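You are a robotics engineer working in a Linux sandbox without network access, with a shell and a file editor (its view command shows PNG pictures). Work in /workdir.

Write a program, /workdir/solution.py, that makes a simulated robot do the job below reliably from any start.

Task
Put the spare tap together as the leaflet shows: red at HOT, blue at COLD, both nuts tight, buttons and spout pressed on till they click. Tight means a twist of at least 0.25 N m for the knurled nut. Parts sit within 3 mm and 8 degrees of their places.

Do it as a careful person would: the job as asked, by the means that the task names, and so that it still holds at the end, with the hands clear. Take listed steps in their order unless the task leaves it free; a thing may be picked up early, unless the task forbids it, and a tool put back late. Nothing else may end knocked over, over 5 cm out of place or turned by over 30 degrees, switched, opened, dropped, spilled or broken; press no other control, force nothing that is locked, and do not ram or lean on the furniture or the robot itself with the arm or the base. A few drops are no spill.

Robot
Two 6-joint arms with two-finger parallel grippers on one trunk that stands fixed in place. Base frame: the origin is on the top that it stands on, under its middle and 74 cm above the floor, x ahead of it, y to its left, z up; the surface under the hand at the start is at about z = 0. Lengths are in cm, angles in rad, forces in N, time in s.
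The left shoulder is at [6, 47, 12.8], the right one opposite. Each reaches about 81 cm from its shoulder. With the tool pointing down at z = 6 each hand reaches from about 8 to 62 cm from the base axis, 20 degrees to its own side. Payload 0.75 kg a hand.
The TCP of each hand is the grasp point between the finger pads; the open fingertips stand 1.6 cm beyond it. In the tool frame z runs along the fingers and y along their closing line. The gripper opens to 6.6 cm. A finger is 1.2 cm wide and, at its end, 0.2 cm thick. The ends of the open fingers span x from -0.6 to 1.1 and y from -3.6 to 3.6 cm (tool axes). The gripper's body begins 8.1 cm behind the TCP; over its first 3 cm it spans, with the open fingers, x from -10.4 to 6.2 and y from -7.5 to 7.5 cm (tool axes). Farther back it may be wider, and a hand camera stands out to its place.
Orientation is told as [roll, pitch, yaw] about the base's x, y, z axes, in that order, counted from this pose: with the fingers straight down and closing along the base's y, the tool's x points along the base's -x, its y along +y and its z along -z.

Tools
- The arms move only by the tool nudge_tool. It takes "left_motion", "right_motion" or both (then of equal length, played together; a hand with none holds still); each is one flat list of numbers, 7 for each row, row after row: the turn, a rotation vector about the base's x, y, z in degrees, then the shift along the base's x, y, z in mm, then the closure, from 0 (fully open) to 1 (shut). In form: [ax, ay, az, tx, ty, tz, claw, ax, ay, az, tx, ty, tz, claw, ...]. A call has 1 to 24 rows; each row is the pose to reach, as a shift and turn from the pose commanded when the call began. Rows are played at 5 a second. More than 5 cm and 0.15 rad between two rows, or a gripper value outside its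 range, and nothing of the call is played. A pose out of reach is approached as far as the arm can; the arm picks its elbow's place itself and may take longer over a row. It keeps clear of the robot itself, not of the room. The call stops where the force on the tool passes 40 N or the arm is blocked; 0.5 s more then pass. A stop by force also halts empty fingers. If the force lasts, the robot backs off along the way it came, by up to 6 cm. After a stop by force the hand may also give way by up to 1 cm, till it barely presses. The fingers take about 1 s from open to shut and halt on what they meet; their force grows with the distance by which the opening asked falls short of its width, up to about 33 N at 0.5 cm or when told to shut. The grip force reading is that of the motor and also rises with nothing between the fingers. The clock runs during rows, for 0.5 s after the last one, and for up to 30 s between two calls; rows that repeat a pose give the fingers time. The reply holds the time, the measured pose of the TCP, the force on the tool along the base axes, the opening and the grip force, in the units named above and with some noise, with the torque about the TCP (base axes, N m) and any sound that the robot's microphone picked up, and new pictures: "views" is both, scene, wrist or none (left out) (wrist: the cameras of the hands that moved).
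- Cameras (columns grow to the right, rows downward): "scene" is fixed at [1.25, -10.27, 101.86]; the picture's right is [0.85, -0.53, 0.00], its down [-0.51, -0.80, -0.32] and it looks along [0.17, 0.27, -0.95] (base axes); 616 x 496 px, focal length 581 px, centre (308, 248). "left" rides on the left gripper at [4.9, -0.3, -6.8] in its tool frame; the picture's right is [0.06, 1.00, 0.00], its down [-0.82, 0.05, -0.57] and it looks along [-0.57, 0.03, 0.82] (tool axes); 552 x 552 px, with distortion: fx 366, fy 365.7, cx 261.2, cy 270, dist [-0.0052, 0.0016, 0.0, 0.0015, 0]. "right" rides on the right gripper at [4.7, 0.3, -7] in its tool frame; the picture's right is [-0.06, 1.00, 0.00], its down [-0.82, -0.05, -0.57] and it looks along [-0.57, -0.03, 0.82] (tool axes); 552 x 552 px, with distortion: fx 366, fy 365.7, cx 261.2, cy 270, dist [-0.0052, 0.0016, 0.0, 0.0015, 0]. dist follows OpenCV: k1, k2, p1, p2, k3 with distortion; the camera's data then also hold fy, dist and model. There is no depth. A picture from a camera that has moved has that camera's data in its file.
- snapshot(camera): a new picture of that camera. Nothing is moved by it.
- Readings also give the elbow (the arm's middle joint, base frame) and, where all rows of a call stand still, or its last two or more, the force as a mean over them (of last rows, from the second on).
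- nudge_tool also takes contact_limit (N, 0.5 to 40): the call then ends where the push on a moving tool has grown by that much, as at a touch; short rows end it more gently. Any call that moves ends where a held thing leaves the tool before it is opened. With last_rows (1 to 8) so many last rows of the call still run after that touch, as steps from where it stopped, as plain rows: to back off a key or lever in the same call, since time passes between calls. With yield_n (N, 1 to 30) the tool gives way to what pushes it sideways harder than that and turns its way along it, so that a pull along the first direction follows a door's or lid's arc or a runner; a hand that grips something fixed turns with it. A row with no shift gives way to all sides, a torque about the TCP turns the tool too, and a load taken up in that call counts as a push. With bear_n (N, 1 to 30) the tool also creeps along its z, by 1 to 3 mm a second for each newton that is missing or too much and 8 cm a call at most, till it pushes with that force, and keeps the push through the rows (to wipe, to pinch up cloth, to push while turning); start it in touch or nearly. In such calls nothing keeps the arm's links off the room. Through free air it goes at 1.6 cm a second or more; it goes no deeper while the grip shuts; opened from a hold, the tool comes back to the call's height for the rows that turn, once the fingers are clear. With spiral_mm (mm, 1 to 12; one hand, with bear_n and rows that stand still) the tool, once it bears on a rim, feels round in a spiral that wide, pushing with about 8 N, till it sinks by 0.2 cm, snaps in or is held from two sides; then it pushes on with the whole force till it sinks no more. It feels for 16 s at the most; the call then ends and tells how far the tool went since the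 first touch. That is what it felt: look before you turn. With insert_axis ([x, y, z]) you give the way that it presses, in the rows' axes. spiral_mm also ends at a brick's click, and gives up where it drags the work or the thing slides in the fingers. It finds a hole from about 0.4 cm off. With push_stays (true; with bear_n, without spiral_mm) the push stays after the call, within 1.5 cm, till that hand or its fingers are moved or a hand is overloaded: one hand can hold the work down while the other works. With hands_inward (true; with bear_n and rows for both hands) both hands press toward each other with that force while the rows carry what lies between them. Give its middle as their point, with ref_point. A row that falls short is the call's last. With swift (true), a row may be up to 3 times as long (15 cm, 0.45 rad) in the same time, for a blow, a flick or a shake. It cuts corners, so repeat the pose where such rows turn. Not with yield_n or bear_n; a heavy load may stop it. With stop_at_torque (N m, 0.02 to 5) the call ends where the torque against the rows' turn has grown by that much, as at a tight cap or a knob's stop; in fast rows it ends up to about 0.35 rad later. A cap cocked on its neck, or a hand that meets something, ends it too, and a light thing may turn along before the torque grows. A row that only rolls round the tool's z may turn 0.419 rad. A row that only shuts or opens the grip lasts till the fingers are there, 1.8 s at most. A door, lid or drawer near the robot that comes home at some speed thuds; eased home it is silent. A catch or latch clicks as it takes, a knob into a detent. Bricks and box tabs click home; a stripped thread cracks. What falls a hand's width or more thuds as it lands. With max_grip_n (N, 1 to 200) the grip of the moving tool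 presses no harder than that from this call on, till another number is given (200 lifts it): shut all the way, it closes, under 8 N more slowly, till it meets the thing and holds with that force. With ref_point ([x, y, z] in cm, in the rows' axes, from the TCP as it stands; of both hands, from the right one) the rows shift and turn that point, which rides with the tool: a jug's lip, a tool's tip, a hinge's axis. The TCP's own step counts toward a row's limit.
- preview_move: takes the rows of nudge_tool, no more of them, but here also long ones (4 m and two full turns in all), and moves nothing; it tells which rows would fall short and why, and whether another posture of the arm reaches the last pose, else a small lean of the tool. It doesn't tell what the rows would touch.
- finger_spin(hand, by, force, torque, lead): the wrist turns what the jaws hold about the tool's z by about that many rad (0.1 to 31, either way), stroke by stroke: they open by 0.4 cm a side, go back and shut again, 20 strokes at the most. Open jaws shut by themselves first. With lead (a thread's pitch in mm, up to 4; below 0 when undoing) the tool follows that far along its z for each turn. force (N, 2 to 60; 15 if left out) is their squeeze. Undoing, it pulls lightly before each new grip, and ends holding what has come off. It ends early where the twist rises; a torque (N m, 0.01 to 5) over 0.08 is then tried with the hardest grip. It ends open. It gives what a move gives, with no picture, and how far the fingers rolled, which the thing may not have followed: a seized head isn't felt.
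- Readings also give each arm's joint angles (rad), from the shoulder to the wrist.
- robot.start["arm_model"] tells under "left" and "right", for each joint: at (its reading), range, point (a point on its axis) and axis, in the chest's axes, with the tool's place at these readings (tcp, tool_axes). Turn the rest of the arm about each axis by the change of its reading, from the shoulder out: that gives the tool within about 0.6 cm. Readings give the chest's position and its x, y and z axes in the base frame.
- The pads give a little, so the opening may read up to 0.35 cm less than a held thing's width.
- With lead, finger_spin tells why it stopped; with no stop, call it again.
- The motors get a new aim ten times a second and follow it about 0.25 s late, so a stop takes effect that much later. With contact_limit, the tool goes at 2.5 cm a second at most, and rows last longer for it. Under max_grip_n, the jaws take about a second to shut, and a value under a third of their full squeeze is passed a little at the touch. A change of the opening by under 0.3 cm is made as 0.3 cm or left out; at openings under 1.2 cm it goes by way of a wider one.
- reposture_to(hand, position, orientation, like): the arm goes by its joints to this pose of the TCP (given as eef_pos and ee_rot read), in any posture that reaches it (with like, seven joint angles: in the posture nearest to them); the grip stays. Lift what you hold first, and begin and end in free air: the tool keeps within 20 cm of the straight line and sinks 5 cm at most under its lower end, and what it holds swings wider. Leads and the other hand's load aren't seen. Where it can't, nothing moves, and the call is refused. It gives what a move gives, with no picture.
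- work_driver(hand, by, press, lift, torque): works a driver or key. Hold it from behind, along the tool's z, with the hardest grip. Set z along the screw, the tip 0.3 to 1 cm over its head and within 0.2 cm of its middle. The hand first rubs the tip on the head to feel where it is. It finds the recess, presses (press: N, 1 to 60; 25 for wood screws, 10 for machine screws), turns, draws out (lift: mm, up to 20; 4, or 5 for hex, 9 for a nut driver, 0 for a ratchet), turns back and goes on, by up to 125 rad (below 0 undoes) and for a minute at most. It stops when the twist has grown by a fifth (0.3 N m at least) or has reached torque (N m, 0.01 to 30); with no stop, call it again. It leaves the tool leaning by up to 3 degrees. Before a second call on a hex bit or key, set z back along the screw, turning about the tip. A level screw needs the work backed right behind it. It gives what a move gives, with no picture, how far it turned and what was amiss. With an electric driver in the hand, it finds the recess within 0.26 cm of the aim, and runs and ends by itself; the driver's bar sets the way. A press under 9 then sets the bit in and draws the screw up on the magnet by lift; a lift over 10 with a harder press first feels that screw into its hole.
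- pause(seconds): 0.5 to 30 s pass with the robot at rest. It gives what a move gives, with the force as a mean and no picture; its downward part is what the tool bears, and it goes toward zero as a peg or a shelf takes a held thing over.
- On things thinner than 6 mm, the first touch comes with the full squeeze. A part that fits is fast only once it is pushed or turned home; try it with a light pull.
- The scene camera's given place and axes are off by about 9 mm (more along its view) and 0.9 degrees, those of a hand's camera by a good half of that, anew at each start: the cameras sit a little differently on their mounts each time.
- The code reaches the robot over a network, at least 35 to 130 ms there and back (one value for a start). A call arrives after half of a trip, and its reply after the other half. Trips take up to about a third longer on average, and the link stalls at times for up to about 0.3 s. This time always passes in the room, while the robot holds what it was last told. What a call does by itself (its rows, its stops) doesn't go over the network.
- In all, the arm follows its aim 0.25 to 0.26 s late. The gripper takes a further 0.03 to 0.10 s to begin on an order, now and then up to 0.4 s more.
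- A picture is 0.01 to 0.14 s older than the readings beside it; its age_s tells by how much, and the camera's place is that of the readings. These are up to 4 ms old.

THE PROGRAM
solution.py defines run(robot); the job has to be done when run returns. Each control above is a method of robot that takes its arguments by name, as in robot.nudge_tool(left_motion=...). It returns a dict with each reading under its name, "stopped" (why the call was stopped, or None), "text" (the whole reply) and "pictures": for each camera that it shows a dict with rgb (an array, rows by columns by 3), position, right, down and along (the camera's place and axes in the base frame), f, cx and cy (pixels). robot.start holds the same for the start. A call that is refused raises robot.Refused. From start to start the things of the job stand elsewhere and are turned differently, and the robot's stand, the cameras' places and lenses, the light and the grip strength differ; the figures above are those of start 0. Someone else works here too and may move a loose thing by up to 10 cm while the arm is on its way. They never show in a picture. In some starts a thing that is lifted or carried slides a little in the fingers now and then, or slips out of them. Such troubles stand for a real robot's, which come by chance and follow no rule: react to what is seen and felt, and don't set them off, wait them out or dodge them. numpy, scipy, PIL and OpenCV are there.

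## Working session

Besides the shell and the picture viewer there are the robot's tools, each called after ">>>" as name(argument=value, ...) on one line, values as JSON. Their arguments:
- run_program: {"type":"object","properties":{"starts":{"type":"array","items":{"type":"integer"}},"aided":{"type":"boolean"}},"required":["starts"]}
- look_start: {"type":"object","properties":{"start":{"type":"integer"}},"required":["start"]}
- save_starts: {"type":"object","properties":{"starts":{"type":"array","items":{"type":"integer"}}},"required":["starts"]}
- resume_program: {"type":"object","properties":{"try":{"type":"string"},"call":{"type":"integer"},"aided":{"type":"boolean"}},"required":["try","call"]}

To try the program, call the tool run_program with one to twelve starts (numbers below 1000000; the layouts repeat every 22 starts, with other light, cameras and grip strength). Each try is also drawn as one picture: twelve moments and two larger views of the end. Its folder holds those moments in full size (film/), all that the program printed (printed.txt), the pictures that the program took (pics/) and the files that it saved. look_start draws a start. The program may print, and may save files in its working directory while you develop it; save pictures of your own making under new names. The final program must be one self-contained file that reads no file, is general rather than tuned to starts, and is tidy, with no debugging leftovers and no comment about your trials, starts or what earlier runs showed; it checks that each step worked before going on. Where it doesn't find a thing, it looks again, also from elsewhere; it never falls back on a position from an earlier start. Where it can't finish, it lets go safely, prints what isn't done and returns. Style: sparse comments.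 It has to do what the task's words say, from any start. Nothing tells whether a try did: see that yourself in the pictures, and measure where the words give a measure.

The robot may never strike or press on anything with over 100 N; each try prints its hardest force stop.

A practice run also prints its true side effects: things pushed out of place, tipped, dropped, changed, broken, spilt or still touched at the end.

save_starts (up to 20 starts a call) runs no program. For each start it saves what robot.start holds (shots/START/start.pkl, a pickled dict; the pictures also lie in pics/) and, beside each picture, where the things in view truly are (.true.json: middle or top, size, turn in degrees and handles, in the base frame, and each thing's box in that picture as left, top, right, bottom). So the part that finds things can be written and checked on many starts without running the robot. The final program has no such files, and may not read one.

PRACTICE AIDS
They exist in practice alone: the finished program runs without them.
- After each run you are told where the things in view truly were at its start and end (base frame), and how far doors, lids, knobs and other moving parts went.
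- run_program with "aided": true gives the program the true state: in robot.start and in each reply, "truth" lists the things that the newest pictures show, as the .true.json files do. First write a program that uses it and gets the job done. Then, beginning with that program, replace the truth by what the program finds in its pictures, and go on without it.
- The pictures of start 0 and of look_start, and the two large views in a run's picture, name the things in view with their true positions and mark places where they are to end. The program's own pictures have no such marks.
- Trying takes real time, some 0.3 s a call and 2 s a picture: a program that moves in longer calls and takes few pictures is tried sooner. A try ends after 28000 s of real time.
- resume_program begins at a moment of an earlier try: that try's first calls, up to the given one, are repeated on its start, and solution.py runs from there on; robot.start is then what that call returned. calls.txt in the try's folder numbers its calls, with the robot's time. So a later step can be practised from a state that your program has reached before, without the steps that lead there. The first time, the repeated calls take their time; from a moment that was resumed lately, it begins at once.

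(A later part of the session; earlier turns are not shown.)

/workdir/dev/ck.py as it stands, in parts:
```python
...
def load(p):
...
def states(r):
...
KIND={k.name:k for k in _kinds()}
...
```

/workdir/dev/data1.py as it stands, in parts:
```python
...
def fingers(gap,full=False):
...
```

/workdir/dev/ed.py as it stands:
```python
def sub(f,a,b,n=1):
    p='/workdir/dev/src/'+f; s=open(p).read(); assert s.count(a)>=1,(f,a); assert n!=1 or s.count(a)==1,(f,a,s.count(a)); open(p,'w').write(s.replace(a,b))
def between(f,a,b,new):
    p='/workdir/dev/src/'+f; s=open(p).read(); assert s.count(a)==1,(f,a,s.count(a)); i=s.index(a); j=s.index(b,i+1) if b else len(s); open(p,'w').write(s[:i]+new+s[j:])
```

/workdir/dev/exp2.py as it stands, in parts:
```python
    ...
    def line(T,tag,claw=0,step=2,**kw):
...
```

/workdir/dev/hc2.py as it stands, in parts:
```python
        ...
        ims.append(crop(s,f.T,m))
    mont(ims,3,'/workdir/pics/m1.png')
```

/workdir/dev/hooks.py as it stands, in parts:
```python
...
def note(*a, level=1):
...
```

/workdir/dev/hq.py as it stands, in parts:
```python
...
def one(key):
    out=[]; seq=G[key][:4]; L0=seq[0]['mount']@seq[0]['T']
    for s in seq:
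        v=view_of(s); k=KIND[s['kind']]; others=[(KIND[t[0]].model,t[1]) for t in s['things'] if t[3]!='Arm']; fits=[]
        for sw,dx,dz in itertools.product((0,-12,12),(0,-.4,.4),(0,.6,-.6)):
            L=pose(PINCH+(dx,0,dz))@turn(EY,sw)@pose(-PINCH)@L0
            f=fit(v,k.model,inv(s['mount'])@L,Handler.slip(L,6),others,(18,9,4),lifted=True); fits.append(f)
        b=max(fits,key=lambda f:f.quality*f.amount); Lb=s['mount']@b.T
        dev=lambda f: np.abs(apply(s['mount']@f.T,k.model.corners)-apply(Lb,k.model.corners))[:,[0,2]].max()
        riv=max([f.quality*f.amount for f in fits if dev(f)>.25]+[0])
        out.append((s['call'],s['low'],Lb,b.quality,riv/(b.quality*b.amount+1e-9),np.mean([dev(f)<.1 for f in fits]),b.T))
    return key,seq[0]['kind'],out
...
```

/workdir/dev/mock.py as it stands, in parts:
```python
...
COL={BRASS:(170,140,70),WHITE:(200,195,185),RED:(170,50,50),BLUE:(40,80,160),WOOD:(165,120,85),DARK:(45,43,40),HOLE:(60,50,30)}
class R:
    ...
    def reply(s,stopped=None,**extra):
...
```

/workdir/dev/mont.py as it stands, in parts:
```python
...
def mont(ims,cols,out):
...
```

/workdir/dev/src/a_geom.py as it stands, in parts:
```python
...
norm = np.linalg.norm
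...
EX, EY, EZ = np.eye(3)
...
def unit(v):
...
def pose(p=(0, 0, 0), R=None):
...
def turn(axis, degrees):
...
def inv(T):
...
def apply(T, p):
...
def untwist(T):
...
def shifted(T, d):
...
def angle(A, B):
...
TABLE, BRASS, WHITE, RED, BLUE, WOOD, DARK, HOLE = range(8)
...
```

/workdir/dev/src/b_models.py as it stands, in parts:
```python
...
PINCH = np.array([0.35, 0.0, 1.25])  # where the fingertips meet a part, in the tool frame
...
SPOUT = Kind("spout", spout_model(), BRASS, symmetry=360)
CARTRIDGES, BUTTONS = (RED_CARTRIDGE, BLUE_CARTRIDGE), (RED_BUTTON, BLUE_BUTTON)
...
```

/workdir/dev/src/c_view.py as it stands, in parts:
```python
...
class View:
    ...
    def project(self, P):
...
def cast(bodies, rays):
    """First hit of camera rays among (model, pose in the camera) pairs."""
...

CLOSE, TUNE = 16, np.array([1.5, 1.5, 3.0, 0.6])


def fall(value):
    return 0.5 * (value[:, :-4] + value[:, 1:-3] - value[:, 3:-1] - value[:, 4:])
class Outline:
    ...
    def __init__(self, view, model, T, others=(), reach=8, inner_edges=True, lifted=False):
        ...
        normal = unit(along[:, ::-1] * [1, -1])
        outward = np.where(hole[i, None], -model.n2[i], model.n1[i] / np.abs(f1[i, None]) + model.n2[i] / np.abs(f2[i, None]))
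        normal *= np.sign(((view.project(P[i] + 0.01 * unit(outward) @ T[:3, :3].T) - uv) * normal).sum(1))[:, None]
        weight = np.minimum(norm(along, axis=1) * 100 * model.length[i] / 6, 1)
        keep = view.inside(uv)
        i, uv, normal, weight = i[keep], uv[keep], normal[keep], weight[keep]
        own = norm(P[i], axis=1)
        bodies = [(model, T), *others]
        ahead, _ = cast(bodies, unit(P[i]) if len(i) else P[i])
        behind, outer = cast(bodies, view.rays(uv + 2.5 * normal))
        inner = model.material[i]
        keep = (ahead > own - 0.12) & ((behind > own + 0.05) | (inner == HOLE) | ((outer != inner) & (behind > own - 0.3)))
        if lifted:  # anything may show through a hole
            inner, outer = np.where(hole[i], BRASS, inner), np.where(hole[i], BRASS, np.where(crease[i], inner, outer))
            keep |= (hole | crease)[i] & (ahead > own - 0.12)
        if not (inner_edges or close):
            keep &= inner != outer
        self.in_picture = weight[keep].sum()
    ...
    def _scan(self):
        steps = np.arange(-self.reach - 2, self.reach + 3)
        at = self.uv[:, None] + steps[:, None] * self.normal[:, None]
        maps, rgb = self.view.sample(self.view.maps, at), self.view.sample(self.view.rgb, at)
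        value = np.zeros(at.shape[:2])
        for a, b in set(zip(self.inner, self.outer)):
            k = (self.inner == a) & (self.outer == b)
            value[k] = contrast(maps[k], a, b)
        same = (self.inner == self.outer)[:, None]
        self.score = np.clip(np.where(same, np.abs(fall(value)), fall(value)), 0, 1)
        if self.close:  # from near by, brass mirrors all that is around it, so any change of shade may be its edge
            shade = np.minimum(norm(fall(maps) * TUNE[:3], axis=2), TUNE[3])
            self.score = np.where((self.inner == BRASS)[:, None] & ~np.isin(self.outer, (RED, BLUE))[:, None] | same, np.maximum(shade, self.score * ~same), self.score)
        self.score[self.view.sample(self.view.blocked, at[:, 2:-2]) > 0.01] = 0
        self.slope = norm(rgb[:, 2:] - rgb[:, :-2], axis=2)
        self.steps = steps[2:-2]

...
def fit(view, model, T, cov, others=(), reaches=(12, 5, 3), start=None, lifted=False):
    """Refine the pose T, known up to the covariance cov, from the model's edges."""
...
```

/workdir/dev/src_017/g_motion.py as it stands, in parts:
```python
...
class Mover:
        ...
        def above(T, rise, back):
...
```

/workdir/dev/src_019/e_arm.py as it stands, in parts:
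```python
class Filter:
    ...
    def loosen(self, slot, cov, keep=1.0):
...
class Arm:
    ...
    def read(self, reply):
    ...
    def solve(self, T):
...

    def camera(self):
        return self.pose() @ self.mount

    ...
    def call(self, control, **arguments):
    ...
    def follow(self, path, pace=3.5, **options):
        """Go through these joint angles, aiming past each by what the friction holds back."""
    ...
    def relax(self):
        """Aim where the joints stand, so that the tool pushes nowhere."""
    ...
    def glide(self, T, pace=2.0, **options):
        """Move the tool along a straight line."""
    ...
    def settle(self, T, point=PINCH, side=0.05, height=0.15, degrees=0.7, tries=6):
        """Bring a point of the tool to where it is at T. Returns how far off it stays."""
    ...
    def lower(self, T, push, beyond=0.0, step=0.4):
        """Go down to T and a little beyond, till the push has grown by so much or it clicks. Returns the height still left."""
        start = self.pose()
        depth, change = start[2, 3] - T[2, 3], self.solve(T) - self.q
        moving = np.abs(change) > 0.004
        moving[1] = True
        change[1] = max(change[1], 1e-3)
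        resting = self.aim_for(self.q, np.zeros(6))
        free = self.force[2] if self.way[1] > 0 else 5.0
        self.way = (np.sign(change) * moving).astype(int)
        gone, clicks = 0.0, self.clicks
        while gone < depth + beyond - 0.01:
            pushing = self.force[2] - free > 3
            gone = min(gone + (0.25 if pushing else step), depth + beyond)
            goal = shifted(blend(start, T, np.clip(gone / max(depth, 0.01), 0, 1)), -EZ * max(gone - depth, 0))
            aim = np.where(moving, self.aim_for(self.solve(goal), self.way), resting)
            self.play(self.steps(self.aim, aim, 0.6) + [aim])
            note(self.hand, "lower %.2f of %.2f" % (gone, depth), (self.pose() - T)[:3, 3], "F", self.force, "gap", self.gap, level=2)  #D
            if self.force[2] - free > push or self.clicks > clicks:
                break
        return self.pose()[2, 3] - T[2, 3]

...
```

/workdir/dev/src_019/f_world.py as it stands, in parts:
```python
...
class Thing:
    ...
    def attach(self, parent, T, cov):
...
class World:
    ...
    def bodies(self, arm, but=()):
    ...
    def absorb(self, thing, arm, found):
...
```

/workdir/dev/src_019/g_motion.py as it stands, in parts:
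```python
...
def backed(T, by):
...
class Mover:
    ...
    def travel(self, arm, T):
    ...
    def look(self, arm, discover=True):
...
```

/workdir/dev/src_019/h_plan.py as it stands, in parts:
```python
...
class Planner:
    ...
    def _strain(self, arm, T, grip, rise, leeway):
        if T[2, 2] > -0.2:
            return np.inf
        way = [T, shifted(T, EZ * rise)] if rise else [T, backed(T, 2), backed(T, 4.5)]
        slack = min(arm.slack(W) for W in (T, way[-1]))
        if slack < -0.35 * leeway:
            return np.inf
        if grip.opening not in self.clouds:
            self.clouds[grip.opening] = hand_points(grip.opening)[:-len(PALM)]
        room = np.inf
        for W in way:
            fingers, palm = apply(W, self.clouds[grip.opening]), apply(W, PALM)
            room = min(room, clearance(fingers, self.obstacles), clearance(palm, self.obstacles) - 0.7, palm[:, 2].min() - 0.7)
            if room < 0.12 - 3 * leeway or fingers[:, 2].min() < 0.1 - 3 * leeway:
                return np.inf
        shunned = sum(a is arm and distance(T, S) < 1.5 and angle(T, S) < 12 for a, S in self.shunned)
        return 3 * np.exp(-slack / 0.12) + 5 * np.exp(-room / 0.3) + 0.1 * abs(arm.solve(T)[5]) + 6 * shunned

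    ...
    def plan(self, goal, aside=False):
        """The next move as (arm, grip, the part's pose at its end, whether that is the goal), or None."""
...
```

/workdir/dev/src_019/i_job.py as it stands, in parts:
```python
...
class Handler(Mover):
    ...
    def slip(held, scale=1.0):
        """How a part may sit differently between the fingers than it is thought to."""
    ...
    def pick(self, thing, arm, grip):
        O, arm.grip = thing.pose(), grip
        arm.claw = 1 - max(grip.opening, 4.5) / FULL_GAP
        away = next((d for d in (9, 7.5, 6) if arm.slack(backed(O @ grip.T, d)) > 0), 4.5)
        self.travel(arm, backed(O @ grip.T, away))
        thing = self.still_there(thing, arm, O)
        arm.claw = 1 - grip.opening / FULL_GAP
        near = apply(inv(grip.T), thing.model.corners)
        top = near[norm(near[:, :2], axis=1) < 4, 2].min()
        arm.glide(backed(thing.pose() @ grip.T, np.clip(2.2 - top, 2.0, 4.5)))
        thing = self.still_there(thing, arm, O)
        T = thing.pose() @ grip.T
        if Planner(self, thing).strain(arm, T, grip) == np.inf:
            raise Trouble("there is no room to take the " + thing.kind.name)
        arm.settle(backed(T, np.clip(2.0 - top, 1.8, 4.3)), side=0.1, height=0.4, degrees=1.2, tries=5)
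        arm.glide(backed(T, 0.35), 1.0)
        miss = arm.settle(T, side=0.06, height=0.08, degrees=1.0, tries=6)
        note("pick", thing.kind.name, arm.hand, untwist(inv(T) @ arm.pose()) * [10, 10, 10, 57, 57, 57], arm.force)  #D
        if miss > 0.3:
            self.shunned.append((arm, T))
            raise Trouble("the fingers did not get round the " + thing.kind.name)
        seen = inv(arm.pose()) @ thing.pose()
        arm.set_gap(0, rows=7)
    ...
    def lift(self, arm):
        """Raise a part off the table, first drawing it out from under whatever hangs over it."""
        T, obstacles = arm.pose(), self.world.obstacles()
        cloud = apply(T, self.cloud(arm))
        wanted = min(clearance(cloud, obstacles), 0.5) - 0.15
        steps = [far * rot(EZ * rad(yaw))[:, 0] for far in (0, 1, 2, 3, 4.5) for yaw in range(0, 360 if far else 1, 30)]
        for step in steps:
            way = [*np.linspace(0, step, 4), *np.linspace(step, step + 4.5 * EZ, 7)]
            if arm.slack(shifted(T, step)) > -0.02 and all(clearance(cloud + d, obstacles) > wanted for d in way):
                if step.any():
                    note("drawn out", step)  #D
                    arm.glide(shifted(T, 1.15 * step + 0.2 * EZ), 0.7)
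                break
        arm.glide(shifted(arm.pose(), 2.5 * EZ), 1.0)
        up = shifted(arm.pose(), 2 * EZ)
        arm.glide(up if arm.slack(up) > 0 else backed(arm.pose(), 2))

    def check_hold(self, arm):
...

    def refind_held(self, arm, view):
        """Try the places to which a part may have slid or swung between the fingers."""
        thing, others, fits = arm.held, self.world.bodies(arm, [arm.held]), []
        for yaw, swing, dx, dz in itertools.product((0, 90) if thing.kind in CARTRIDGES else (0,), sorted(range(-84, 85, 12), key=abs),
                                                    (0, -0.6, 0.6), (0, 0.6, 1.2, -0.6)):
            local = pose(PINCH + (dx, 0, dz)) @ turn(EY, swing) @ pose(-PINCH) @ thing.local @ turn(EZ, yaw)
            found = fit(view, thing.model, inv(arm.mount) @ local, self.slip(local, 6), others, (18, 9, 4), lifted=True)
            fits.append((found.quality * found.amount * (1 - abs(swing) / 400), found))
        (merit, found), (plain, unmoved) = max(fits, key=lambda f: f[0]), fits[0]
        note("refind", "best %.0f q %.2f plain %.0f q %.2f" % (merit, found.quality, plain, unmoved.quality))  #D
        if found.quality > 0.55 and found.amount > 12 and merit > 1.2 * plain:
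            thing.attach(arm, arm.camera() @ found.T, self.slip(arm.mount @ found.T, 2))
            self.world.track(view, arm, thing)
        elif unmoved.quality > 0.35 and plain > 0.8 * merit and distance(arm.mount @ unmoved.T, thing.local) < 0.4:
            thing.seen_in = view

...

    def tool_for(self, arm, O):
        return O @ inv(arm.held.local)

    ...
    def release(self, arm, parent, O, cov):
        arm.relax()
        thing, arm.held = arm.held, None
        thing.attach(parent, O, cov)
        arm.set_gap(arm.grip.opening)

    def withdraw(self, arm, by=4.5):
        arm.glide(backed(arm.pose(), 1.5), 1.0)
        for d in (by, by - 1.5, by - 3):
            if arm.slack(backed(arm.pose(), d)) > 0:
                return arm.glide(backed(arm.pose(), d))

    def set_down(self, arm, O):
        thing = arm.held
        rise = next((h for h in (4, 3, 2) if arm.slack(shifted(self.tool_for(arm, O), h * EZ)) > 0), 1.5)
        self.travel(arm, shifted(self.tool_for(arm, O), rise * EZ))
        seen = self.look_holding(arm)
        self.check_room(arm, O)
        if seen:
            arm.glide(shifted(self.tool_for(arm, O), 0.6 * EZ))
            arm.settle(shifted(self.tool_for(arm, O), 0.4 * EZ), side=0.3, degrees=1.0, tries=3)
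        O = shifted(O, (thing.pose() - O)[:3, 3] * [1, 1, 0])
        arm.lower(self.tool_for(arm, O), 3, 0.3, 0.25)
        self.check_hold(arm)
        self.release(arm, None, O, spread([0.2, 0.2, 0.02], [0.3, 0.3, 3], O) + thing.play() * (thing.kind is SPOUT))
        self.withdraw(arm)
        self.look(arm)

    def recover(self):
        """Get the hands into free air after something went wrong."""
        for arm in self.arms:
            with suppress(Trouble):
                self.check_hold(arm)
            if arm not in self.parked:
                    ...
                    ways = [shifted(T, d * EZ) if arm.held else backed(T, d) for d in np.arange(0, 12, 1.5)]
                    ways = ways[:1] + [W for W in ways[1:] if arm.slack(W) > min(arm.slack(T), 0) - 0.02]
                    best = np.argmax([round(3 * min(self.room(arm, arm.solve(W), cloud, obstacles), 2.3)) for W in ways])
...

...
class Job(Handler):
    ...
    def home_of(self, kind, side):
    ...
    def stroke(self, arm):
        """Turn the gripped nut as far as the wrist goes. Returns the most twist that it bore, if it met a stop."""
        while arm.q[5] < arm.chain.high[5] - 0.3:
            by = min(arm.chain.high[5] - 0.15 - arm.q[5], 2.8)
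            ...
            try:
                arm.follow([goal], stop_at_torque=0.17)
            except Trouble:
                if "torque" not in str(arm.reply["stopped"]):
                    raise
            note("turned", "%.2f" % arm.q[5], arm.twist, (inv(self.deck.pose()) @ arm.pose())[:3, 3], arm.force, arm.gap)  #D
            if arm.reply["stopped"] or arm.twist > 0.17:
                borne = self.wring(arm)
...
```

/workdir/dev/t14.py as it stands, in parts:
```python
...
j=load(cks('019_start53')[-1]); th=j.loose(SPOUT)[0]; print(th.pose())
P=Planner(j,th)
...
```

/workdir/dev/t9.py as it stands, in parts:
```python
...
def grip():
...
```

```bash
cd /workdir; cat > dev/hq2.py <<'E'
exec(open('/workdir/dev/ck.py').read())
np.set_printoptions(precision=1,suppress=True,linewidth=200)
for key,kind,out in sorted(pickle.load(open('/workdir/dev/hq.pkl','rb')),key=lambda r:r[1].split()[-1]):
    c=apply(out[0][2],KIND[kind].model.centre) if kind!='spout' else PINCH
    for a,b in zip(out,out[1:]):
        d=untwist(pose(-c)@b[2]@inv(a[2])@pose(c))*[10,10,10,57,57,57]; bad=abs(d[0])>1 or abs(d[2])>2 or abs(d[4])>3
        if bad: print(key[0][-2:],kind,a[0],b[0],'low' if b[1] else '',d,'q %.2f %.2f riv %.2f %.2f'%(a[3],b[3],a[4],b[4]))
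E
python dev/hq2.py
```

```text
49 red button 552 562 low [ 0.2  0.1  0.2 -1.3  3.8  0.1] q 0.93 0.93 riv 0.69 0.67
49 blue button 583 601 low [-1.1  0.   2.8 -0.3  1.  -0.1] q 0.92 0.93 riv 0.74 0.99
54 blue button 668 671  [ 1.1 -0.2 -2.6  0.2 -0.4  0.1] q 0.87 0.89 riv 0.94 0.95
54 blue button 671 691 low [ -3.4   0.1   0.4  -0.1 -30.7  -0. ] q 0.89 0.95 riv 0.95 0.82
58 blue button 577 580  [ 1.2  0.   0.2 -0.2 12.8 -0.1] q 0.80 0.85 riv 0.93 0.98
59 blue button 593 606 low [ 0.6 -0.  -0.8  0.   5.9  0. ] q 0.92 0.95 riv 0.70 0.61
53 red cartridge 64 67  [-1.   0.1  3.  -0.   0.7 -0.2] q 0.88 0.81 riv 0.77 0.99
53 red cartridge 67 78 low [ 3.8 -0.4 -7.   0.7  0.2  0.3] q 0.81 0.72 riv 0.99 0.88
53 red cartridge 192 205 low [-2.3  0.3  5.9 -0.4  2.3 -0.1] q 0.79 0.74 riv 0.93 0.97
53 red cartridge 205 208  [ 1.1 -0.1 -3.1  0.4 -0.8 -0.8] q 0.74 0.69 riv 0.97 0.98
58 blue cartridge 80 83  [-1.   0.1  2.7 -0.2  0.9  0.7] q 0.85 0.85 riv 0.92 0.93
59 blue cartridge 155 164 low [ 0.4  0.1 -2.5 -0.3  2.4  0.7] q 0.91 0.85 riv 0.58 0.84
63 blue cartridge 97 119 low [ -0.7   0.5   0.7  -0.3 -14.2  -0.5] q 0.77 0.62 riv 0.89 0.88
63 blue cartridge 119 122  [-1.1 -0.5 -1.3  0.   6.7  0.5] q 0.62 0.89 riv 0.88 0.88
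64 blue cartridge 91 94  [-1.  -0.   2.2  0.4  0.8  0.3] q 0.88 0.88 riv 0.67 0.94
64 blue cartridge 94 110 low [ 1.3 -0.3 -3.2  0.6 -1.5 -0.4] q 0.88 0.83 riv 0.94 0.90
64 cover 435 459 low [ 1.1  0.   2.3 -0.2  1.2 -0.5] q 0.89 0.85 riv 0.43 0.43
54 flange 726 742 low [-0.   0.  -0.3  0.4  3.3  0.1] q 0.93 0.92 riv 0.52 0.45
64 flange 644 660 low [-0.1 -0.  -0.9 -0.7  4.2  0.1] q 0.94 0.93 riv 0.48 0.52
54 handle 592 609 low [ 0.2  0.  -0.4 -0.1  5.1  0.1] q 0.92 0.94 riv 0.52 0.58
58 handle 491 502 low [-0.5  0.  -0.6 -0.2 -4.7 -0.3] q 0.91 0.96 riv 0.68 0.51
53 nut 293 319 low [ 1.7  0.  -1.2 -0.1  1.6  0.1] q 0.86 0.89 riv 0.76 0.66
62 nut 289 309 low [ 0.3  0.  -0.   0.3 -4.2  0.4] q 0.87 0.86 riv 0.73 0.65
63 nut 197 222 low [-0.4  0.1  0.2  0.7 -3.7 -0.4] q 0.93 0.92 riv 0.66 0.66
64 nut 256 283 low [-1.6  0.  -1.5 -0.2  0.5  0.4] q 0.91 0.94 riv 0.64 0.67
48 spout 664 666  [-1.3 -0.3  1.7 -0.5 -1.6 -0.3] q 0.93 0.90 riv 0.64 0.95
48 spout 688 691  [ 1.1 -1.  -1.5  1.5  0.3  0.8] q 0.83 0.78 riv 0.97 0.89
49 spout 707 729 low [-0.1  0.1  0.3 -0.5  4.9  0.2] q 0.77 0.81 riv 0.98 0.78
59 spout 697 720 low [ 0.6  0.1  3.9 -1.  11.5 -0.4] q 0.81 0.81 riv 0.59 0.89
60 spout 736 738  [-0.3 -0.1  3.1 -1.7  2.4 -1.2] q 0.87 0.91 riv 0.99 0.77
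60 spout 741 764 low [-0.1  0.1 -0.5 -1.2  3.7  0.1] q 0.85 0.88 riv 0.90 0.94
61 spout 755 778 low [ 0.3 -0.1  1.2  0.1  8.1  0.9] q 0.81 0.80 riv 0.74 0.95
62 spout 785 787  [-6.2  0.3  0.5 -1.6  4.6 -0.8] q 0.62 0.47 riv 0.52 0.60
62 spout 787 790  [-0.8 -0.5  2.6  2.  -2.1  0.7] q 0.47 0.41 riv 0.60 0.92
62 spout 790 810 low [-0.6  0.2 -0.3 -0.1  3.5 -0.1] q 0.41 0.41 riv 0.92 0.83
63 spout 705 729 low [ 0.6  0.1  4.   0.3 13.   1. ] q 0.79 0.80 riv 0.66 0.76
64 spout 749 771 low [-0.3  0.1  2.  -2.   5.3 -0.9] q 0.83 0.78 riv 0.93 0.96
65 spout 670 672  [-0.3 -0.   2.2 -1.   2.7  0.3] q 0.79 0.86 riv 0.44 0.28
65 spout 705 708  [ 0.2 -0.2 -0.4 -0.  -3.6  0.6] q 0.87 0.75 riv 0.60 0.51
65 spout 711 728 low [-0.1  0.1  0.3 -0.5  5.3 -0.6] q 0.75 0.72 riv 0.51 0.87
```

```bash
cd /workdir; cat > dev/hv2.py <<'E'
# raw crops: python dev/hv2.py run call...
exec(open('/workdir/dev/ck.py').read())
S=states(sys.argv[1]); ims=[]; w=int(os.environ.get('WID',130))
for c in sys.argv[2:]:
    im=cv2.imread(S[int(c)]['pic'])[::-1,::-1]; im=(255*(im/255.)**.7).astype('uint8')[350-w//2:350+w//2,280-w//2:280+w//2]
    im=cv2.resize(im,(420,420),interpolation=cv2.INTER_CUBIC); cv2.putText(im,c,(4,18),0,.6,(0,255,255),2)
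    for y in range(60,420,60): cv2.line(im,(0,y),(419,y),(0,255,0),1)
    ims.append(im)
mont(ims,4,'/workdir/pics/m1.png')
E
WID=160 python dev/hv2.py 019_start53 64 67 78 81 159 189 205 220
```

```text
(no output)
```

View /workdir/pics/m1.png

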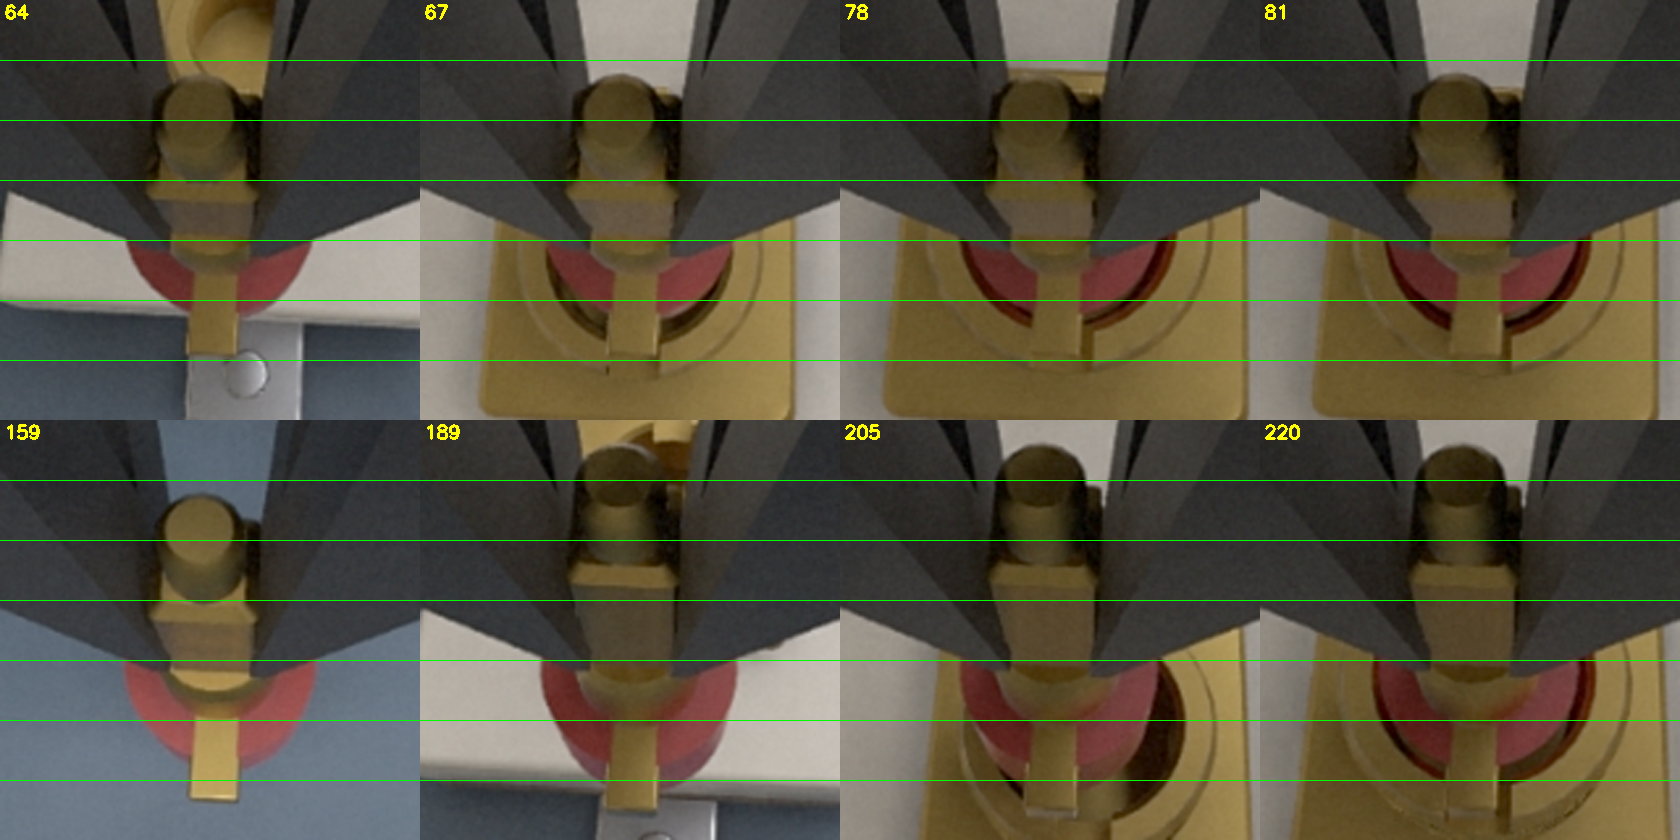

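```bash
cd /workdir; cat > /tmp/e4.py <<'E'
exec(open('/workdir/dev/ed.py').read())
sub('c_view.py','''CLOSE, TUNE = 16, np.array([1.5, 1.5, 3.0, 0.6])


''','')
sub('c_view.py','< CLOSE','< 16')
sub('c_view.py','''        if self.close:  # from near by, brass mirrors all that is around it, so any change of shade may be its edge
            shade = np.minimum(norm(fall(maps) * TUNE[:3], axis=2), TUNE[3])
            self.score = np.where((self.inner == BRASS)[:, None] & ~np.isin(self.outer, (RED, BLUE))[:, None] | same, np.maximum(shade, self.score * ~same), self.score)
''','''        if self.close:  # brass mirrors what is around it, so any change of shade may be its edge
            shade = np.minimum(norm(fall(maps) * [1.5, 1.5, 3.0], axis=2), 0.6)
            shiny = ((self.inner == BRASS) & ~np.isin(self.outer, (RED, BLUE)))[:, None]
            self.score = np.where(same, shade, np.maximum(self.score, shade * shiny))
''')
between('i_job.py','    def refind_held','    def tool_for','''    def refind_held(self, arm, view, before):
        """Try the places to which a part may have swung about the fingertips or slid down between them."""
        thing, others, down = arm.held, self.world.bodies(arm, [arm.held]), -arm.pose()[2, :3]

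        def tried(local, scale, reaches):
            found = fit(view, thing.model, inv(arm.mount) @ local, self.slip(local, scale), others, reaches, lifted=True)
            move = arm.mount @ found.T @ inv(before)
            slide = apply(move, PINCH) - PINCH
            unlikely = angle(move, np.eye(4)) / 400 + min(0.5 * norm(slide - max(slide @ down, 0) * down), 0.25)
            return found.quality * found.amount * (1 - unlikely), found

        plain, unmoved = max((tried(local, 0.7, (5, 3)) for local in (before, thing.local)), key=lambda f: f[0])
        slides = [drop * down + aside * EX for drop in (0, 0.5, 1.0, 1.5, -0.5) for aside in (0, -0.5, 0.5)]
        starts = [pose(PINCH + slide) @ turn(EY, swing) @ pose(-PINCH) @ before @ turn(EZ, yaw)
                  for swing in range(-90, 91, 10) for slide in (slides if abs(swing) < 35 else slides[:9:3])
                  for yaw in ((0, 90) if thing.kind in CARTRIDGES else (0,))]
        merit, found = max((tried(local, 4, (14, 7, 4)) for local in starts), key=lambda f: f[0])
        note("refind", "best %.0f q %.2f plain %.0f q %.2f" % (merit, found.quality, plain, unmoved.quality))  #D
        found, doubt = (found, 2.0) if merit > 1.15 * plain else (unmoved, 0.5)
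        thing.seen_in = None
        if found.quality > 0.5 and found.amount > 12:
            thing.attach(arm, arm.camera() @ found.T, self.slip(arm.mount @ found.T, doubt))
            self.world.absorb(thing, arm, found)
            thing.seen_in, thing.quality = view, found.quality

    def look_holding(self, arm):
        """Update where the held part sits between the fingers. False if it cannot be made out."""
        self.check_hold(arm)
        thing, before = arm.held, arm.held.local
        self.world.kalman.loosen(thing.slot, self.slip(before, 0.45))
        view = self.look(arm, False)
        self.check_hold(arm)
        if thing.seen_in is not view or thing.quality < 0.77:
            self.refind_held(arm, view, before)
        note("held", thing.seen_in is view, untwist(pose(-PINCH) @ thing.local @ arm.grip.T @ pose(PINCH)) * [10, 10, 10, 57, 57, 57], arm.gap, "q %.2f" % thing.quality)  #D
        return thing.seen_in is view

''')
# pressing: the joints that move are those of the whole way down
sub('e_arm.py','''depth, change = start[2, 3] - T[2, 3], self.solve(T) - self.q''','''depth, change = start[2, 3] - T[2, 3], self.solve(shifted(T, -beyond * EZ)) - self.q''')
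# far reach
sub('e_arm.py','''    def camera(self):''','''    def eased(self, T):
        """The pose T, leaning outward about the fingertips as far as it takes to bring it within reach."""
        tip = apply(T, PINCH)
        axis = unit(np.cross(tip - self.chain.shoulder, EZ))
        leaned = (pose(tip) @ turn(axis, lean) @ pose(-tip) @ T for lean in (0, 1.5, 3, 5, 8))
        return next((W for W in leaned if self.slack(W) > 0.03), T)

    def camera(self):''')
sub('h_plan.py','''        way = [T, shifted(T, EZ * rise)] if rise else [T, backed(T, 2), backed(T, 4.5)]
        slack = min(arm.slack(W) for W in (T, way[-1]))
        if slack < -0.35 * leeway:
            return np.inf
''','''        slack = arm.slack(T)
        if slack >= -0.35 * leeway:
            way = [T, shifted(T, EZ * rise)] if rise else [T, arm.eased(backed(T, 2)), arm.eased(backed(T, 4.5))]
            slack = min(slack, arm.slack(way[-1]))
        if slack < -0.35 * leeway:
            return np.inf
''')
sub('i_job.py','''        away = next((d for d in (9, 7.5, 6) if arm.slack(backed(O @ grip.T, d)) > 0), 4.5)
        self.travel(arm, backed(O @ grip.T, away))
''','''        above = [arm.eased(backed(O @ grip.T, d)) for d in (9, 7.5, 6, 4.5)]
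        self.travel(arm, next((T for T in above if arm.slack(T) > 0), above[-1]))
''')
sub('i_job.py','arm.glide(backed(thing.pose() @ grip.T, np.clip(2.2 - top, 2.0, 4.5)))','arm.glide(arm.eased(backed(thing.pose() @ grip.T, np.clip(2.2 - top, 2.0, 4.5))))')
sub('i_job.py','arm.settle(backed(T, np.clip(2.0 - top, 1.8, 4.3)),','arm.settle(arm.eased(backed(T, np.clip(2.0 - top, 1.8, 4.3))),')
sub('i_job.py','''        arm.glide(shifted(arm.pose(), 2.5 * EZ), 1.0)
        up = shifted(arm.pose(), 2 * EZ)
''','''        arm.glide(arm.eased(shifted(arm.pose(), 2.5 * EZ)), 1.0)
        up = arm.eased(shifted(arm.pose(), 2 * EZ))
''')
sub('i_job.py','''        arm.glide(backed(arm.pose(), 1.5), 1.0)
        for d in (by, by - 1.5, by - 3):
            if arm.slack(backed(arm.pose(), d)) > 0:
                return arm.glide(backed(arm.pose(), d))
''','''        arm.glide(arm.eased(backed(arm.pose(), 1.5)), 1.0)
        for T in (arm.eased(backed(arm.pose(), d)) for d in (by, by - 1.5, by - 3)):
            if arm.slack(T) > 0:
                return arm.glide(T)
''')
sub('i_job.py','''        rise = next((h for h in (4, 3, 2) if arm.slack(shifted(self.tool_for(arm, O), h * EZ)) > 0), 1.5)
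        self.travel(arm, shifted(self.tool_for(arm, O), rise * EZ))
''','''        above = [arm.eased(shifted(self.tool_for(arm, O), h * EZ)) for h in (4, 3, 2, 1.5)]
        self.travel(arm, next((T for T in above if arm.slack(T) > 0), above[-1]))
''')
sub('i_job.py','''                    ways = ways[:1] + [W for W in ways[1:] if''','''                    ways = ways[:1] + [W for W in map(arm.eased, ways[1:]) if''')
between('i_job.py','        while arm.q[5] < arm.chain.high[5] - 0.3:','            try:\n                arm.follow([goal], stop','''        gripped, T = arm.q, arm.pose()
        while arm.q[5] < arm.chain.high[5] - 0.3:
            spin = min(arm.chain.high[5] - 0.15, arm.q[5] + 2.8)
            goal = arm.solve(shifted(T, -0.03 * (spin - gripped[5]) * EZ))
            goal[[0, 3, 5]] = arm.q[0], arm.q[3], spin
''')
sub('i_job.py','''                    raise
            note("turned"''','''                    raise
                arm.relax()
                stopped = True
            note("turned"''')
sub('i_job.py','''            try:
                arm.follow([goal], stop_at_torque=0.17)
''','''            try:
                arm.follow([goal], stop_at_torque=0.17)
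                stopped = arm.twist > 0.17
''')
sub('i_job.py','''            if arm.reply["stopped"] or arm.twist > 0.17:''','''            if stopped:''')
E
python /tmp/e4.py; python dev/build.py; sed -n '/def stroke/,/def tighten/p' dev/src/i_job.py; cat dev/mk.sh; python dev/t14.py | head -1; cat >> dev/t14.py <<'E'
print(P.plan(j.home_of(SPOUT,0)))
E
python dev/t14.py | tail -1; tail -1 /tmp/ckw/log.txt
```

```text
2112 lines
    def stroke(self, arm):
        """Turn the gripped nut as far as the wrist goes. Returns the most twist that it bore, if it met a stop."""
        gripped, T = arm.q, arm.pose()
        while arm.q[5] < arm.chain.high[5] - 0.3:
            spin = min(arm.chain.high[5] - 0.15, arm.q[5] + 2.8)
            goal = arm.solve(shifted(T, -0.03 * (spin - gripped[5]) * EZ))
            goal[[0, 3, 5]] = arm.q[0], arm.q[3], spin
            try:
                arm.follow([goal], stop_at_torque=0.17)
                stopped = arm.twist > 0.17
            except Trouble:
                if "torque" not in str(arm.reply["stopped"]):
                    raise
                arm.relax()
                stopped = True
            note("turned", "%.2f" % arm.q[5], arm.twist, (inv(self.deck.pose()) @ arm.pose())[:3, 3], arm.force, arm.gap)  #D
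            if stopped:
                borne = self.wring(arm)
                if borne > 0.17:
                    return borne
        return 0.0

    def tighten(self, nut, side):
#!/bin/bash
for l in "$@"; do (timeout 550 python /workdir/dev/mock.py $l 2>&1 | tail -8) & if (( ++i % 2 == 0 )); then wait; fi; done; wait
for l in "$@"; do echo "== $l"; grep -v '^~' /tmp/mock$l/log.txt | grep -E "${PAT:-plan|TROUBLE|GAVE|twists|pressed|remove}" | cut -c1-170; done
[[  0.81  -0.07  -0.58  52.27]
       [ 0.  ,  0.  ,  0.  ,  1.  ]]), False)
 0 plan spout [ 45.15 -12.34   2.63] 2 22 cost 7.9 ('right', 90, array([12.53,  0.61,  2.19]), False)
```

```bash
cd /workdir; PAT="TROUBLE|GAVE|pressed|refind" dev/mk.sh 9 3 2>&1 | tail -40
```

```text
 658 refind best 4 q 0.49 plain 2 q 0.22
 661 refind best 36 q 0.68 plain 36 q 0.67
 673 refind best 4 q 0.44 plain 2 q 0.24
 676 refind best 36 q 0.68 plain 36 q 0.68
 687 refind best 4 q 0.44 plain 2 q 0.24
 690 refind best 36 q 0.68 plain 35 q 0.67
 701 refind best 4 q 0.44 plain 2 q 0.24
 702 TROUBLE the red cartridge does not go on
 705 refind best 41 q 0.73 plain 41 q 0.72
 726 refind best 36 q 0.68 plain 34 q 0.67
 729 refind best 33 q 0.66 plain 32 q 0.65
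 740 refind best 5 q 0.49 plain 2 q 0.24
 743 refind best 31 q 0.65 plain 31 q 0.64
 753 refind best 5 q 0.49 plain 2 q 0.25
 756 refind best 31 q 0.64 plain 31 q 0.64
 767 refind best 5 q 0.49 plain 2 q 0.23
 770 refind best 31 q 0.65 plain 31 q 0.64
 781 refind best 5 q 0.51 plain 2 q 0.25
 784 refind best 32 q 0.65 plain 33 q 0.66
 795 refind best 5 q 0.51 plain 2 q 0.23
 798 refind best 31 q 0.65 plain 31 q 0.63
 809 refind best 5 q 0.49 plain 2 q 0.23
 810 TROUBLE the red cartridge does not go on
 813 refind best 36 q 0.70 plain 35 q 0.68
 834 refind best 37 q 0.70 plain 35 q 0.68
 837 refind best 32 q 0.66 plain 32 q 0.65
 848 refind best 4 q 0.48 plain 2 q 0.23
 851 refind best 32 q 0.66 plain 32 q 0.65
 862 refind best 4 q 0.48 plain 2 q 0.23
 865 refind best 32 q 0.65 plain 32 q 0.65
 877 refind best 5 q 0.26 plain 2 q 0.21
 880 refind best 33 q 0.66 plain 32 q 0.65
 891 refind best 4 q 0.48 plain 2 q 0.23
 894 refind best 32 q 0.66 plain 32 q 0.66
 904 refind best 4 q 0.48 plain 2 q 0.23
 907 refind best 34 q 0.67 plain 34 q 0.67
 919 refind best 4 q 0.48 plain 2 q 0.23
 920 TROUBLE the red cartridge does not go on
 921 GAVE UP the red cartridge does not go on
 923 refind best 37 q 0.70 plain 37 q 0.70
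```

```bash
cd /workdir; grep -n "def render" -A28 dev/mock.py | head -60; grep -n "cast" dev/mock.py
```

```text
(no output)
```

```bash
cd /workdir; cat dev/mock.py | cut -c1-220
```

```text
# crude stand-in for the robot, only to catch logic errors before a real try
import sys,os,json,pickle,runpy,time
lay=int(sys.argv[1]); d=f'/tmp/mock{lay}'; os.system(f'rm -rf {d}'); os.makedirs(d); os.chdir(d)
S=runpy.run_path('/workdir/solution.py'); globals().update({k:v for k,v in S.items() if not k.startswith('__')})
L=json.load(open('/workdir/dev/layouts.json'))[str(lay)]; rng=np.random.default_rng(lay)
KN={'red cartridge':RED_CARTRIDGE,'blue cartridge':BLUE_CARTRIDGE,'valve cover':COVER,'square handle':HANDLE,'knurled nut':NUT,'red button':RED_BUTTON,'blue button':BLUE_BUTTON,'spout flange':FLANGE,'tap spout':SPOUT,'ca
B=[]; dk=(35,-10)
for t in L:
    k=KN[t['name']]; x,y,z=t['centre']
    if k is CARTRIDGE_STAND: dk=(x+13.5,y-7)
    if k is SPOUT:
        R=turn(EZ,t['yaw']+90)@(turn(EX,-90 if t['yaw']>0 else 90) if t['tilt']>45 else turn(EY,-t['tilt'])); T=pose((x,y,z))@R@pose(-k.model.centre)
    else: T=standing(x,y,t['yaw']+(90 if k is LEAFLET else 0))
    B.append([k,T])
B.append([DECK,standing(*dk)])
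COL={BRASS:(170,140,70),WHITE:(200,195,185),RED:(170,50,50),BLUE:(40,80,160),WOOD:(165,120,85),DARK:(45,43,40),HOLE:(60,50,30)}
class R:
    class Refused(Exception): pass
    def __init__(s):
        s.st=pickle.load(open(f'/workdir/shots/{lay}/start.pkl','rb')); s.A={}
        for h in('left','right'):
            c=Chain(s.st,h); T=pose(s.st[h+'_eef_pos'],Rotation.from_euler('xyz',s.st[h+'_ee_rot']).as_matrix()@DOWN); p=s.st['pictures'][h]
            s.A[h]=dict(c=c,q=c.joints(T),cmd=T,gap=6.6,off=rng.normal(0,[.01,.015,.015,.03,.03,.03]),M=inv(T)@View(p,(0,0)).told,held=None,F=0,dM=pose(rng.normal(0,.25,3)),snd='',turns=0)
        s.start=s.st
    def true(s,a): return a['c'].tool(a['q']+a['off'])
    def reply(s,stopped=None,**extra):
        o=dict(stopped=stopped,text='t: 0',pictures={},**extra)
        for h,a in s.A.items():
            T=a['c'].tool(a['q']); o[h+'_eef_pos']=list(T[:3,3].round(2)); o[h+'_ee_rot']=list(Rotation.from_matrix(T[:3,:3]@DOWN).as_euler('xyz').round(3)); o[h+'_finger_gap']=a['gap']; o[h+'_force']=[0,0,a['F']]; o[h+'
            o['text']+=a['snd']; a['snd']=''
        return o
    def floor(s,b):
        k,T=b; p=T[:3,3]-[*dk,0]
        if abs(p[0])<1 and min(abs(p[1]-y) for y in(-10,0,10))<1 and k in S.get('LEVEL',{}): return S['LEVEL'][k]-T[2,3]
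        return -apply(T,k.model.corners)[:,2].min()
    def drive(s,a,T,claw):
        aim=a['c'].joints(T); assert (aim>a['c'].low-.02).all() and (aim<a['c'].high+.02).all(),aim
        hi=np.array([4,40,13,4,6,7])*1e-3; lo=np.array([-4,0,0,-5,-8,-6])*1e-3; q=np.clip(a['q'],aim+lo,aim+hi); a['turns']=(a['turns']+max(q[5]-a['q'][5],0)*bool(a['held'] and a['held'][0][0] is NUT)) if s.true(a)[2,3]<
        if a['held']:
            b,rel=a['held']; b[1]=s.true(a)@rel; up=s.floor(b)
            if up>0: a['q']=a['c'].joints(shifted(a['c'].tool(a['q']),up*EZ)); b[1]=s.true(a)@rel; a['F']=up*12; a['snd']='\nsound: a click'*(b[0] in(SPOUT,*BUTTONS))
        if claw is None: return
        want=6.6*(1-claw)
        if a['held'] and want>a['gap']: b=a['held'][0]; b[1]=shifted(b[1],s.floor(b)*EZ); a['held']=None
        if not a['held']:
            W=s.true(a); line=apply(W,PINCH+np.linspace(-a['gap']/2,a['gap']/2,67)[:,None]*EY)
            for b in sorted(B,key=lambda b:-b[0].size):
                ins=b[0].model.clearance(apply(inv(b[1]),line))<0
                if b[0].loose and ins.any() and np.ptp(np.flatnonzero(ins))*a['gap']/66>want: a['gap']=np.ptp(np.flatnonzero(ins))*a['gap']/66; a['held']=(b,inv(W)@b[1]); break
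            else: a['gap']=want
    def nudge_tool(s,left_motion=None,right_motion=None,**kw):
        for h,m in(('left',left_motion),('right',right_motion)):
            if m:
                a=s.A[h]; C=P=a['cmd']; m=np.reshape(m,(-1,7)); assert len(m)<=24
                for r in m:
                    T=pose(C[:3,3]+r[3:6]/10,rot(rad(r[:3]))@C[:3,:3]); assert distance(T,P)<5 and angle(T,P)<8.59,(distance(T,P),angle(T,P)); P=T; s.drive(a,T,r[6])
        return s.snapshot('left' if left_motion else 'right') if kw.get('views')=='wrist' else s.reply()
    def reposture_to(s,hand,position,orientation,like=None):
        s.drive(s.A[hand],pose(position,Rotation.from_euler('xyz',orientation).as_matrix()@DOWN),None); return s.reply()
    def pause(s,seconds): return s.reply()
    def finger_spin(s,hand,**kw): return s.reply('the twist rose',strokes=3)
    def snapshot(s,camera):
        a=s.A[camera]; p=dict(s.st['pictures'][camera]); told=a['c'].tool(a['q'])@a['M']
        p.update(position=told[:3,3],right=told[:3,0],down=told[:3,1],along=told[:3,2]); v=View(p,(0,0)); base=inv(s.true(a)@a['dM']@a['M'])
        im=np.zeros((1104,1104,3),'uint8'); im[:]=(85,102,115); items=[]
        for k,T in B:
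            for pc in k.model.pieces:
                m=Model(); m.pieces=[pc]; items.append((apply(T,pc[5])[:,2].max()-30*(k is LEAFLET),m,base@T))
            m=Model(); m.holes=k.model.holes; items.append((apply(T,k.model.corners)[:,2].max()+.001,m,base@T))
        items.append((99,finger_model(a['gap']),base@s.true(a)))
        for z,m,T in sorted(items,key=lambda i:i[0]):
            for poly,mat in v.outlines(m,T):
                if not m.holes or T[2,3]>3: cv2.fillConvexPoly(im,np.round((poly*2+.5-.5*unit(poly-poly.mean(0)))*8).astype('i4'),tuple(float(c*(.85+.15*(z%1))) for c in COL[mat]),shift=3)
        p['rgb']=cv2.resize(im,(552,552),interpolation=cv2.INTER_AREA); o=s.reply(); o['pictures']={camera:p}; return o
t=time.time(); S['run'](R()); print('mock',lay,'%.0f s'%(time.time()-t))
```

```bash
cd /workdir; python - <<'E'
p='/workdir/dev/mock.py'; s=open(p).read()
s=s.replace('''        p['rgb']=cv2.resize''','''                if m.pieces and mat in (BRASS,RED,BLUE) and T[2,3]<18 and (inv(T)[2,3]>12 or inv(T)[2,3]>m.pieces[0][5][:,2].max()) and np.ptp(m.pieces[0][5][:,2])<4:
                    pts=m.pieces[0][5]; zs=np.unique(pts[:,2].round(3))
                    for zz,sh in ([(zs[-2],1.15)] if len(zs)==3 and len(pts)==36 and np.ptp(pts[:,0])>2 else [])+[(zs[-1],.7)]:
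                        P=apply(T,pts[np.abs(pts[:,2]-zz)<.002])
                        if P[:,2].min()>1 and len(P)>2: cv2.fillConvexPoly(im,np.round((cv2.convexHull(v.project(P).astype('f4'))[:,0]*2+.5)*8).astype('i4'),tuple(float(c*sh) for c in COL[mat]),shift=3)
        p['rgb']=cv2.resize''')
open(p,'w').write(s)
exec(open('/workdir/dev/ed.py').read())
sub('c_view.py','''        ahead, _ = cast(bodies, unit(P[i]) if len(i) else P[i])
''','''        rays = unit(P[i]) if len(i) else P[i]
        ahead = np.minimum(cast(bodies[:1], rays)[0], cast(others, rays)[0] + 0.4 * close)
''')
p='/workdir/dev/hq.py'; s=open(p).read()
s=s.replace("np.mean([dev(f)<.1 for f in fits]),b.T))","np.mean([dev(f)<.1 for f in fits]),b.T,[(f.quality,f.amount,s['mount']@f.T) for f in fits]))").replace("(18,9,4)","(14,7,4)")
open(p,'w').write(s)
E
python dev/build.py; NP=2 python dev/hq.py cartridge,nut,cover,handle,flange,button,spout
cat > dev/hq3.py <<'E'
exec(open('/workdir/dev/ck.py').read())
import collections
R=pickle.load(open('/workdir/dev/hq.pkl','rb'))
for name,mer in (('q*a',lambda q,a:q*a),('q3*a',lambda q,a:q**3*a),('q5*a',lambda q,a:q**5*a),('q2*a^.5',lambda q,a:q*q*a**.5),('q',lambda q,a:q)):
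    S=collections.defaultdict(list)
    for key,kind,out in R:
        k=KIND[kind]; c=apply(out[0][2],k.model.centre) if kind!='spout' else PINCH
        best=[max(o[7],key=lambda f:mer(*f[:2])) for o in out]
        for a,b,o in zip(best,best[1:],out[1:]):
            d=untwist(pose(-c)@b[2]@inv(a[2])@pose(c))*[10,10,10,57,57,57]
            riv=max([mer(*f[:2]) for f in o[7] if np.abs(apply(f[2],k.model.corners)-apply(b[2],k.model.corners))[:,[0,2]].max()>.25]+[0])/mer(*b[:2])
            S[kind.split()[-1]].append((abs(d[0])>1 or abs(d[2])>2 or abs(d[4])>6,riv))
    print(name,{k:(int(np.array(v)[:,0].sum()),round(float(np.median(np.array(v)[:,1])),2)) for k,v in S.items()})
E
python dev/hq3.py
```

```text
2113 lines
cartridge 59 median dx,dz,sw [0.33, 0.75, 0.39] p90 [0.8 1.7 2.8] q 0.84/0.73 riv 0.70/0.94 basin 0.10 bad 8
nut 49 median dx,dz,sw [0.1, 0.12, 0.52] p90 [0.4 0.3 1.5] q 0.89/0.81 riv 0.66/0.83 basin 0.28 bad 2
cover 51 median dx,dz,sw [0.03, 0.04, 0.1] p90 [0.1 0.2 1.1] q 0.94/0.88 riv 0.44/0.54 basin 0.19 bad 1
handle 49 median dx,dz,sw [0.02, 0.03, 0.07] p90 [0.1 0.1 0.3] q 0.93/0.85 riv 0.60/0.71 basin 0.17 bad 2
button 48 median dx,dz,sw [0.15, 0.31, 0.34] p90 [0.7 1.4 2.8] q 0.92/0.84 riv 0.66/0.89 basin 0.48 bad 6
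flange 24 median dx,dz,sw [0.02, 0.08, 0.16] p90 [0.1 0.2 1.7] q 0.93/0.86 riv 0.53/0.69 basin 0.20 bad 2
spout 42 median dx,dz,sw [0.46, 0.91, 0.52] p90 [4.3 4.2 4.8] q 0.80/0.42 riv 0.82/0.96 basin 0.13 bad 18
q*a {'cartridge': (7, 0.7), 'nut': (2, 0.66), 'cover': (1, 0.44), 'handle': (0, 0.6), 'button': (4, 0.66), 'flange': (0, 0.53), 'spout': (12, 0.82)}
q3*a {'cartridge': (10, 0.55), 'nut': (2, 0.45), 'cover': (1, 0.21), 'handle': (0, 0.35), 'button': (5, 0.45), 'flange': (0, 0.29), 'spout': (13, 0.67)}
q5*a {'cartridge': (10, 0.44), 'nut': (2, 0.31), 'cover': (1, 0.1), 'handle': (0, 0.22), 'button': (5, 0.3), 'flange': (0, 0.15), 'spout': (13, 0.56)}
q2*a^.5 {'cartridge': (9, 0.71), 'nut': (2, 0.61), 'cover': (1, 0.38), 'handle': (0, 0.52), 'button': (5, 0.61), 'flange': (0, 0.46), 'spout': (13, 0.78)}
q {'cartridge': (15, 0.89), 'nut': (2, 0.82), 'cover': (1, 0.69), 'handle': (0, 0.78), 'button': (5, 0.82), 'flange': (0, 0.73), 'spout': (13, 0.92)}
```

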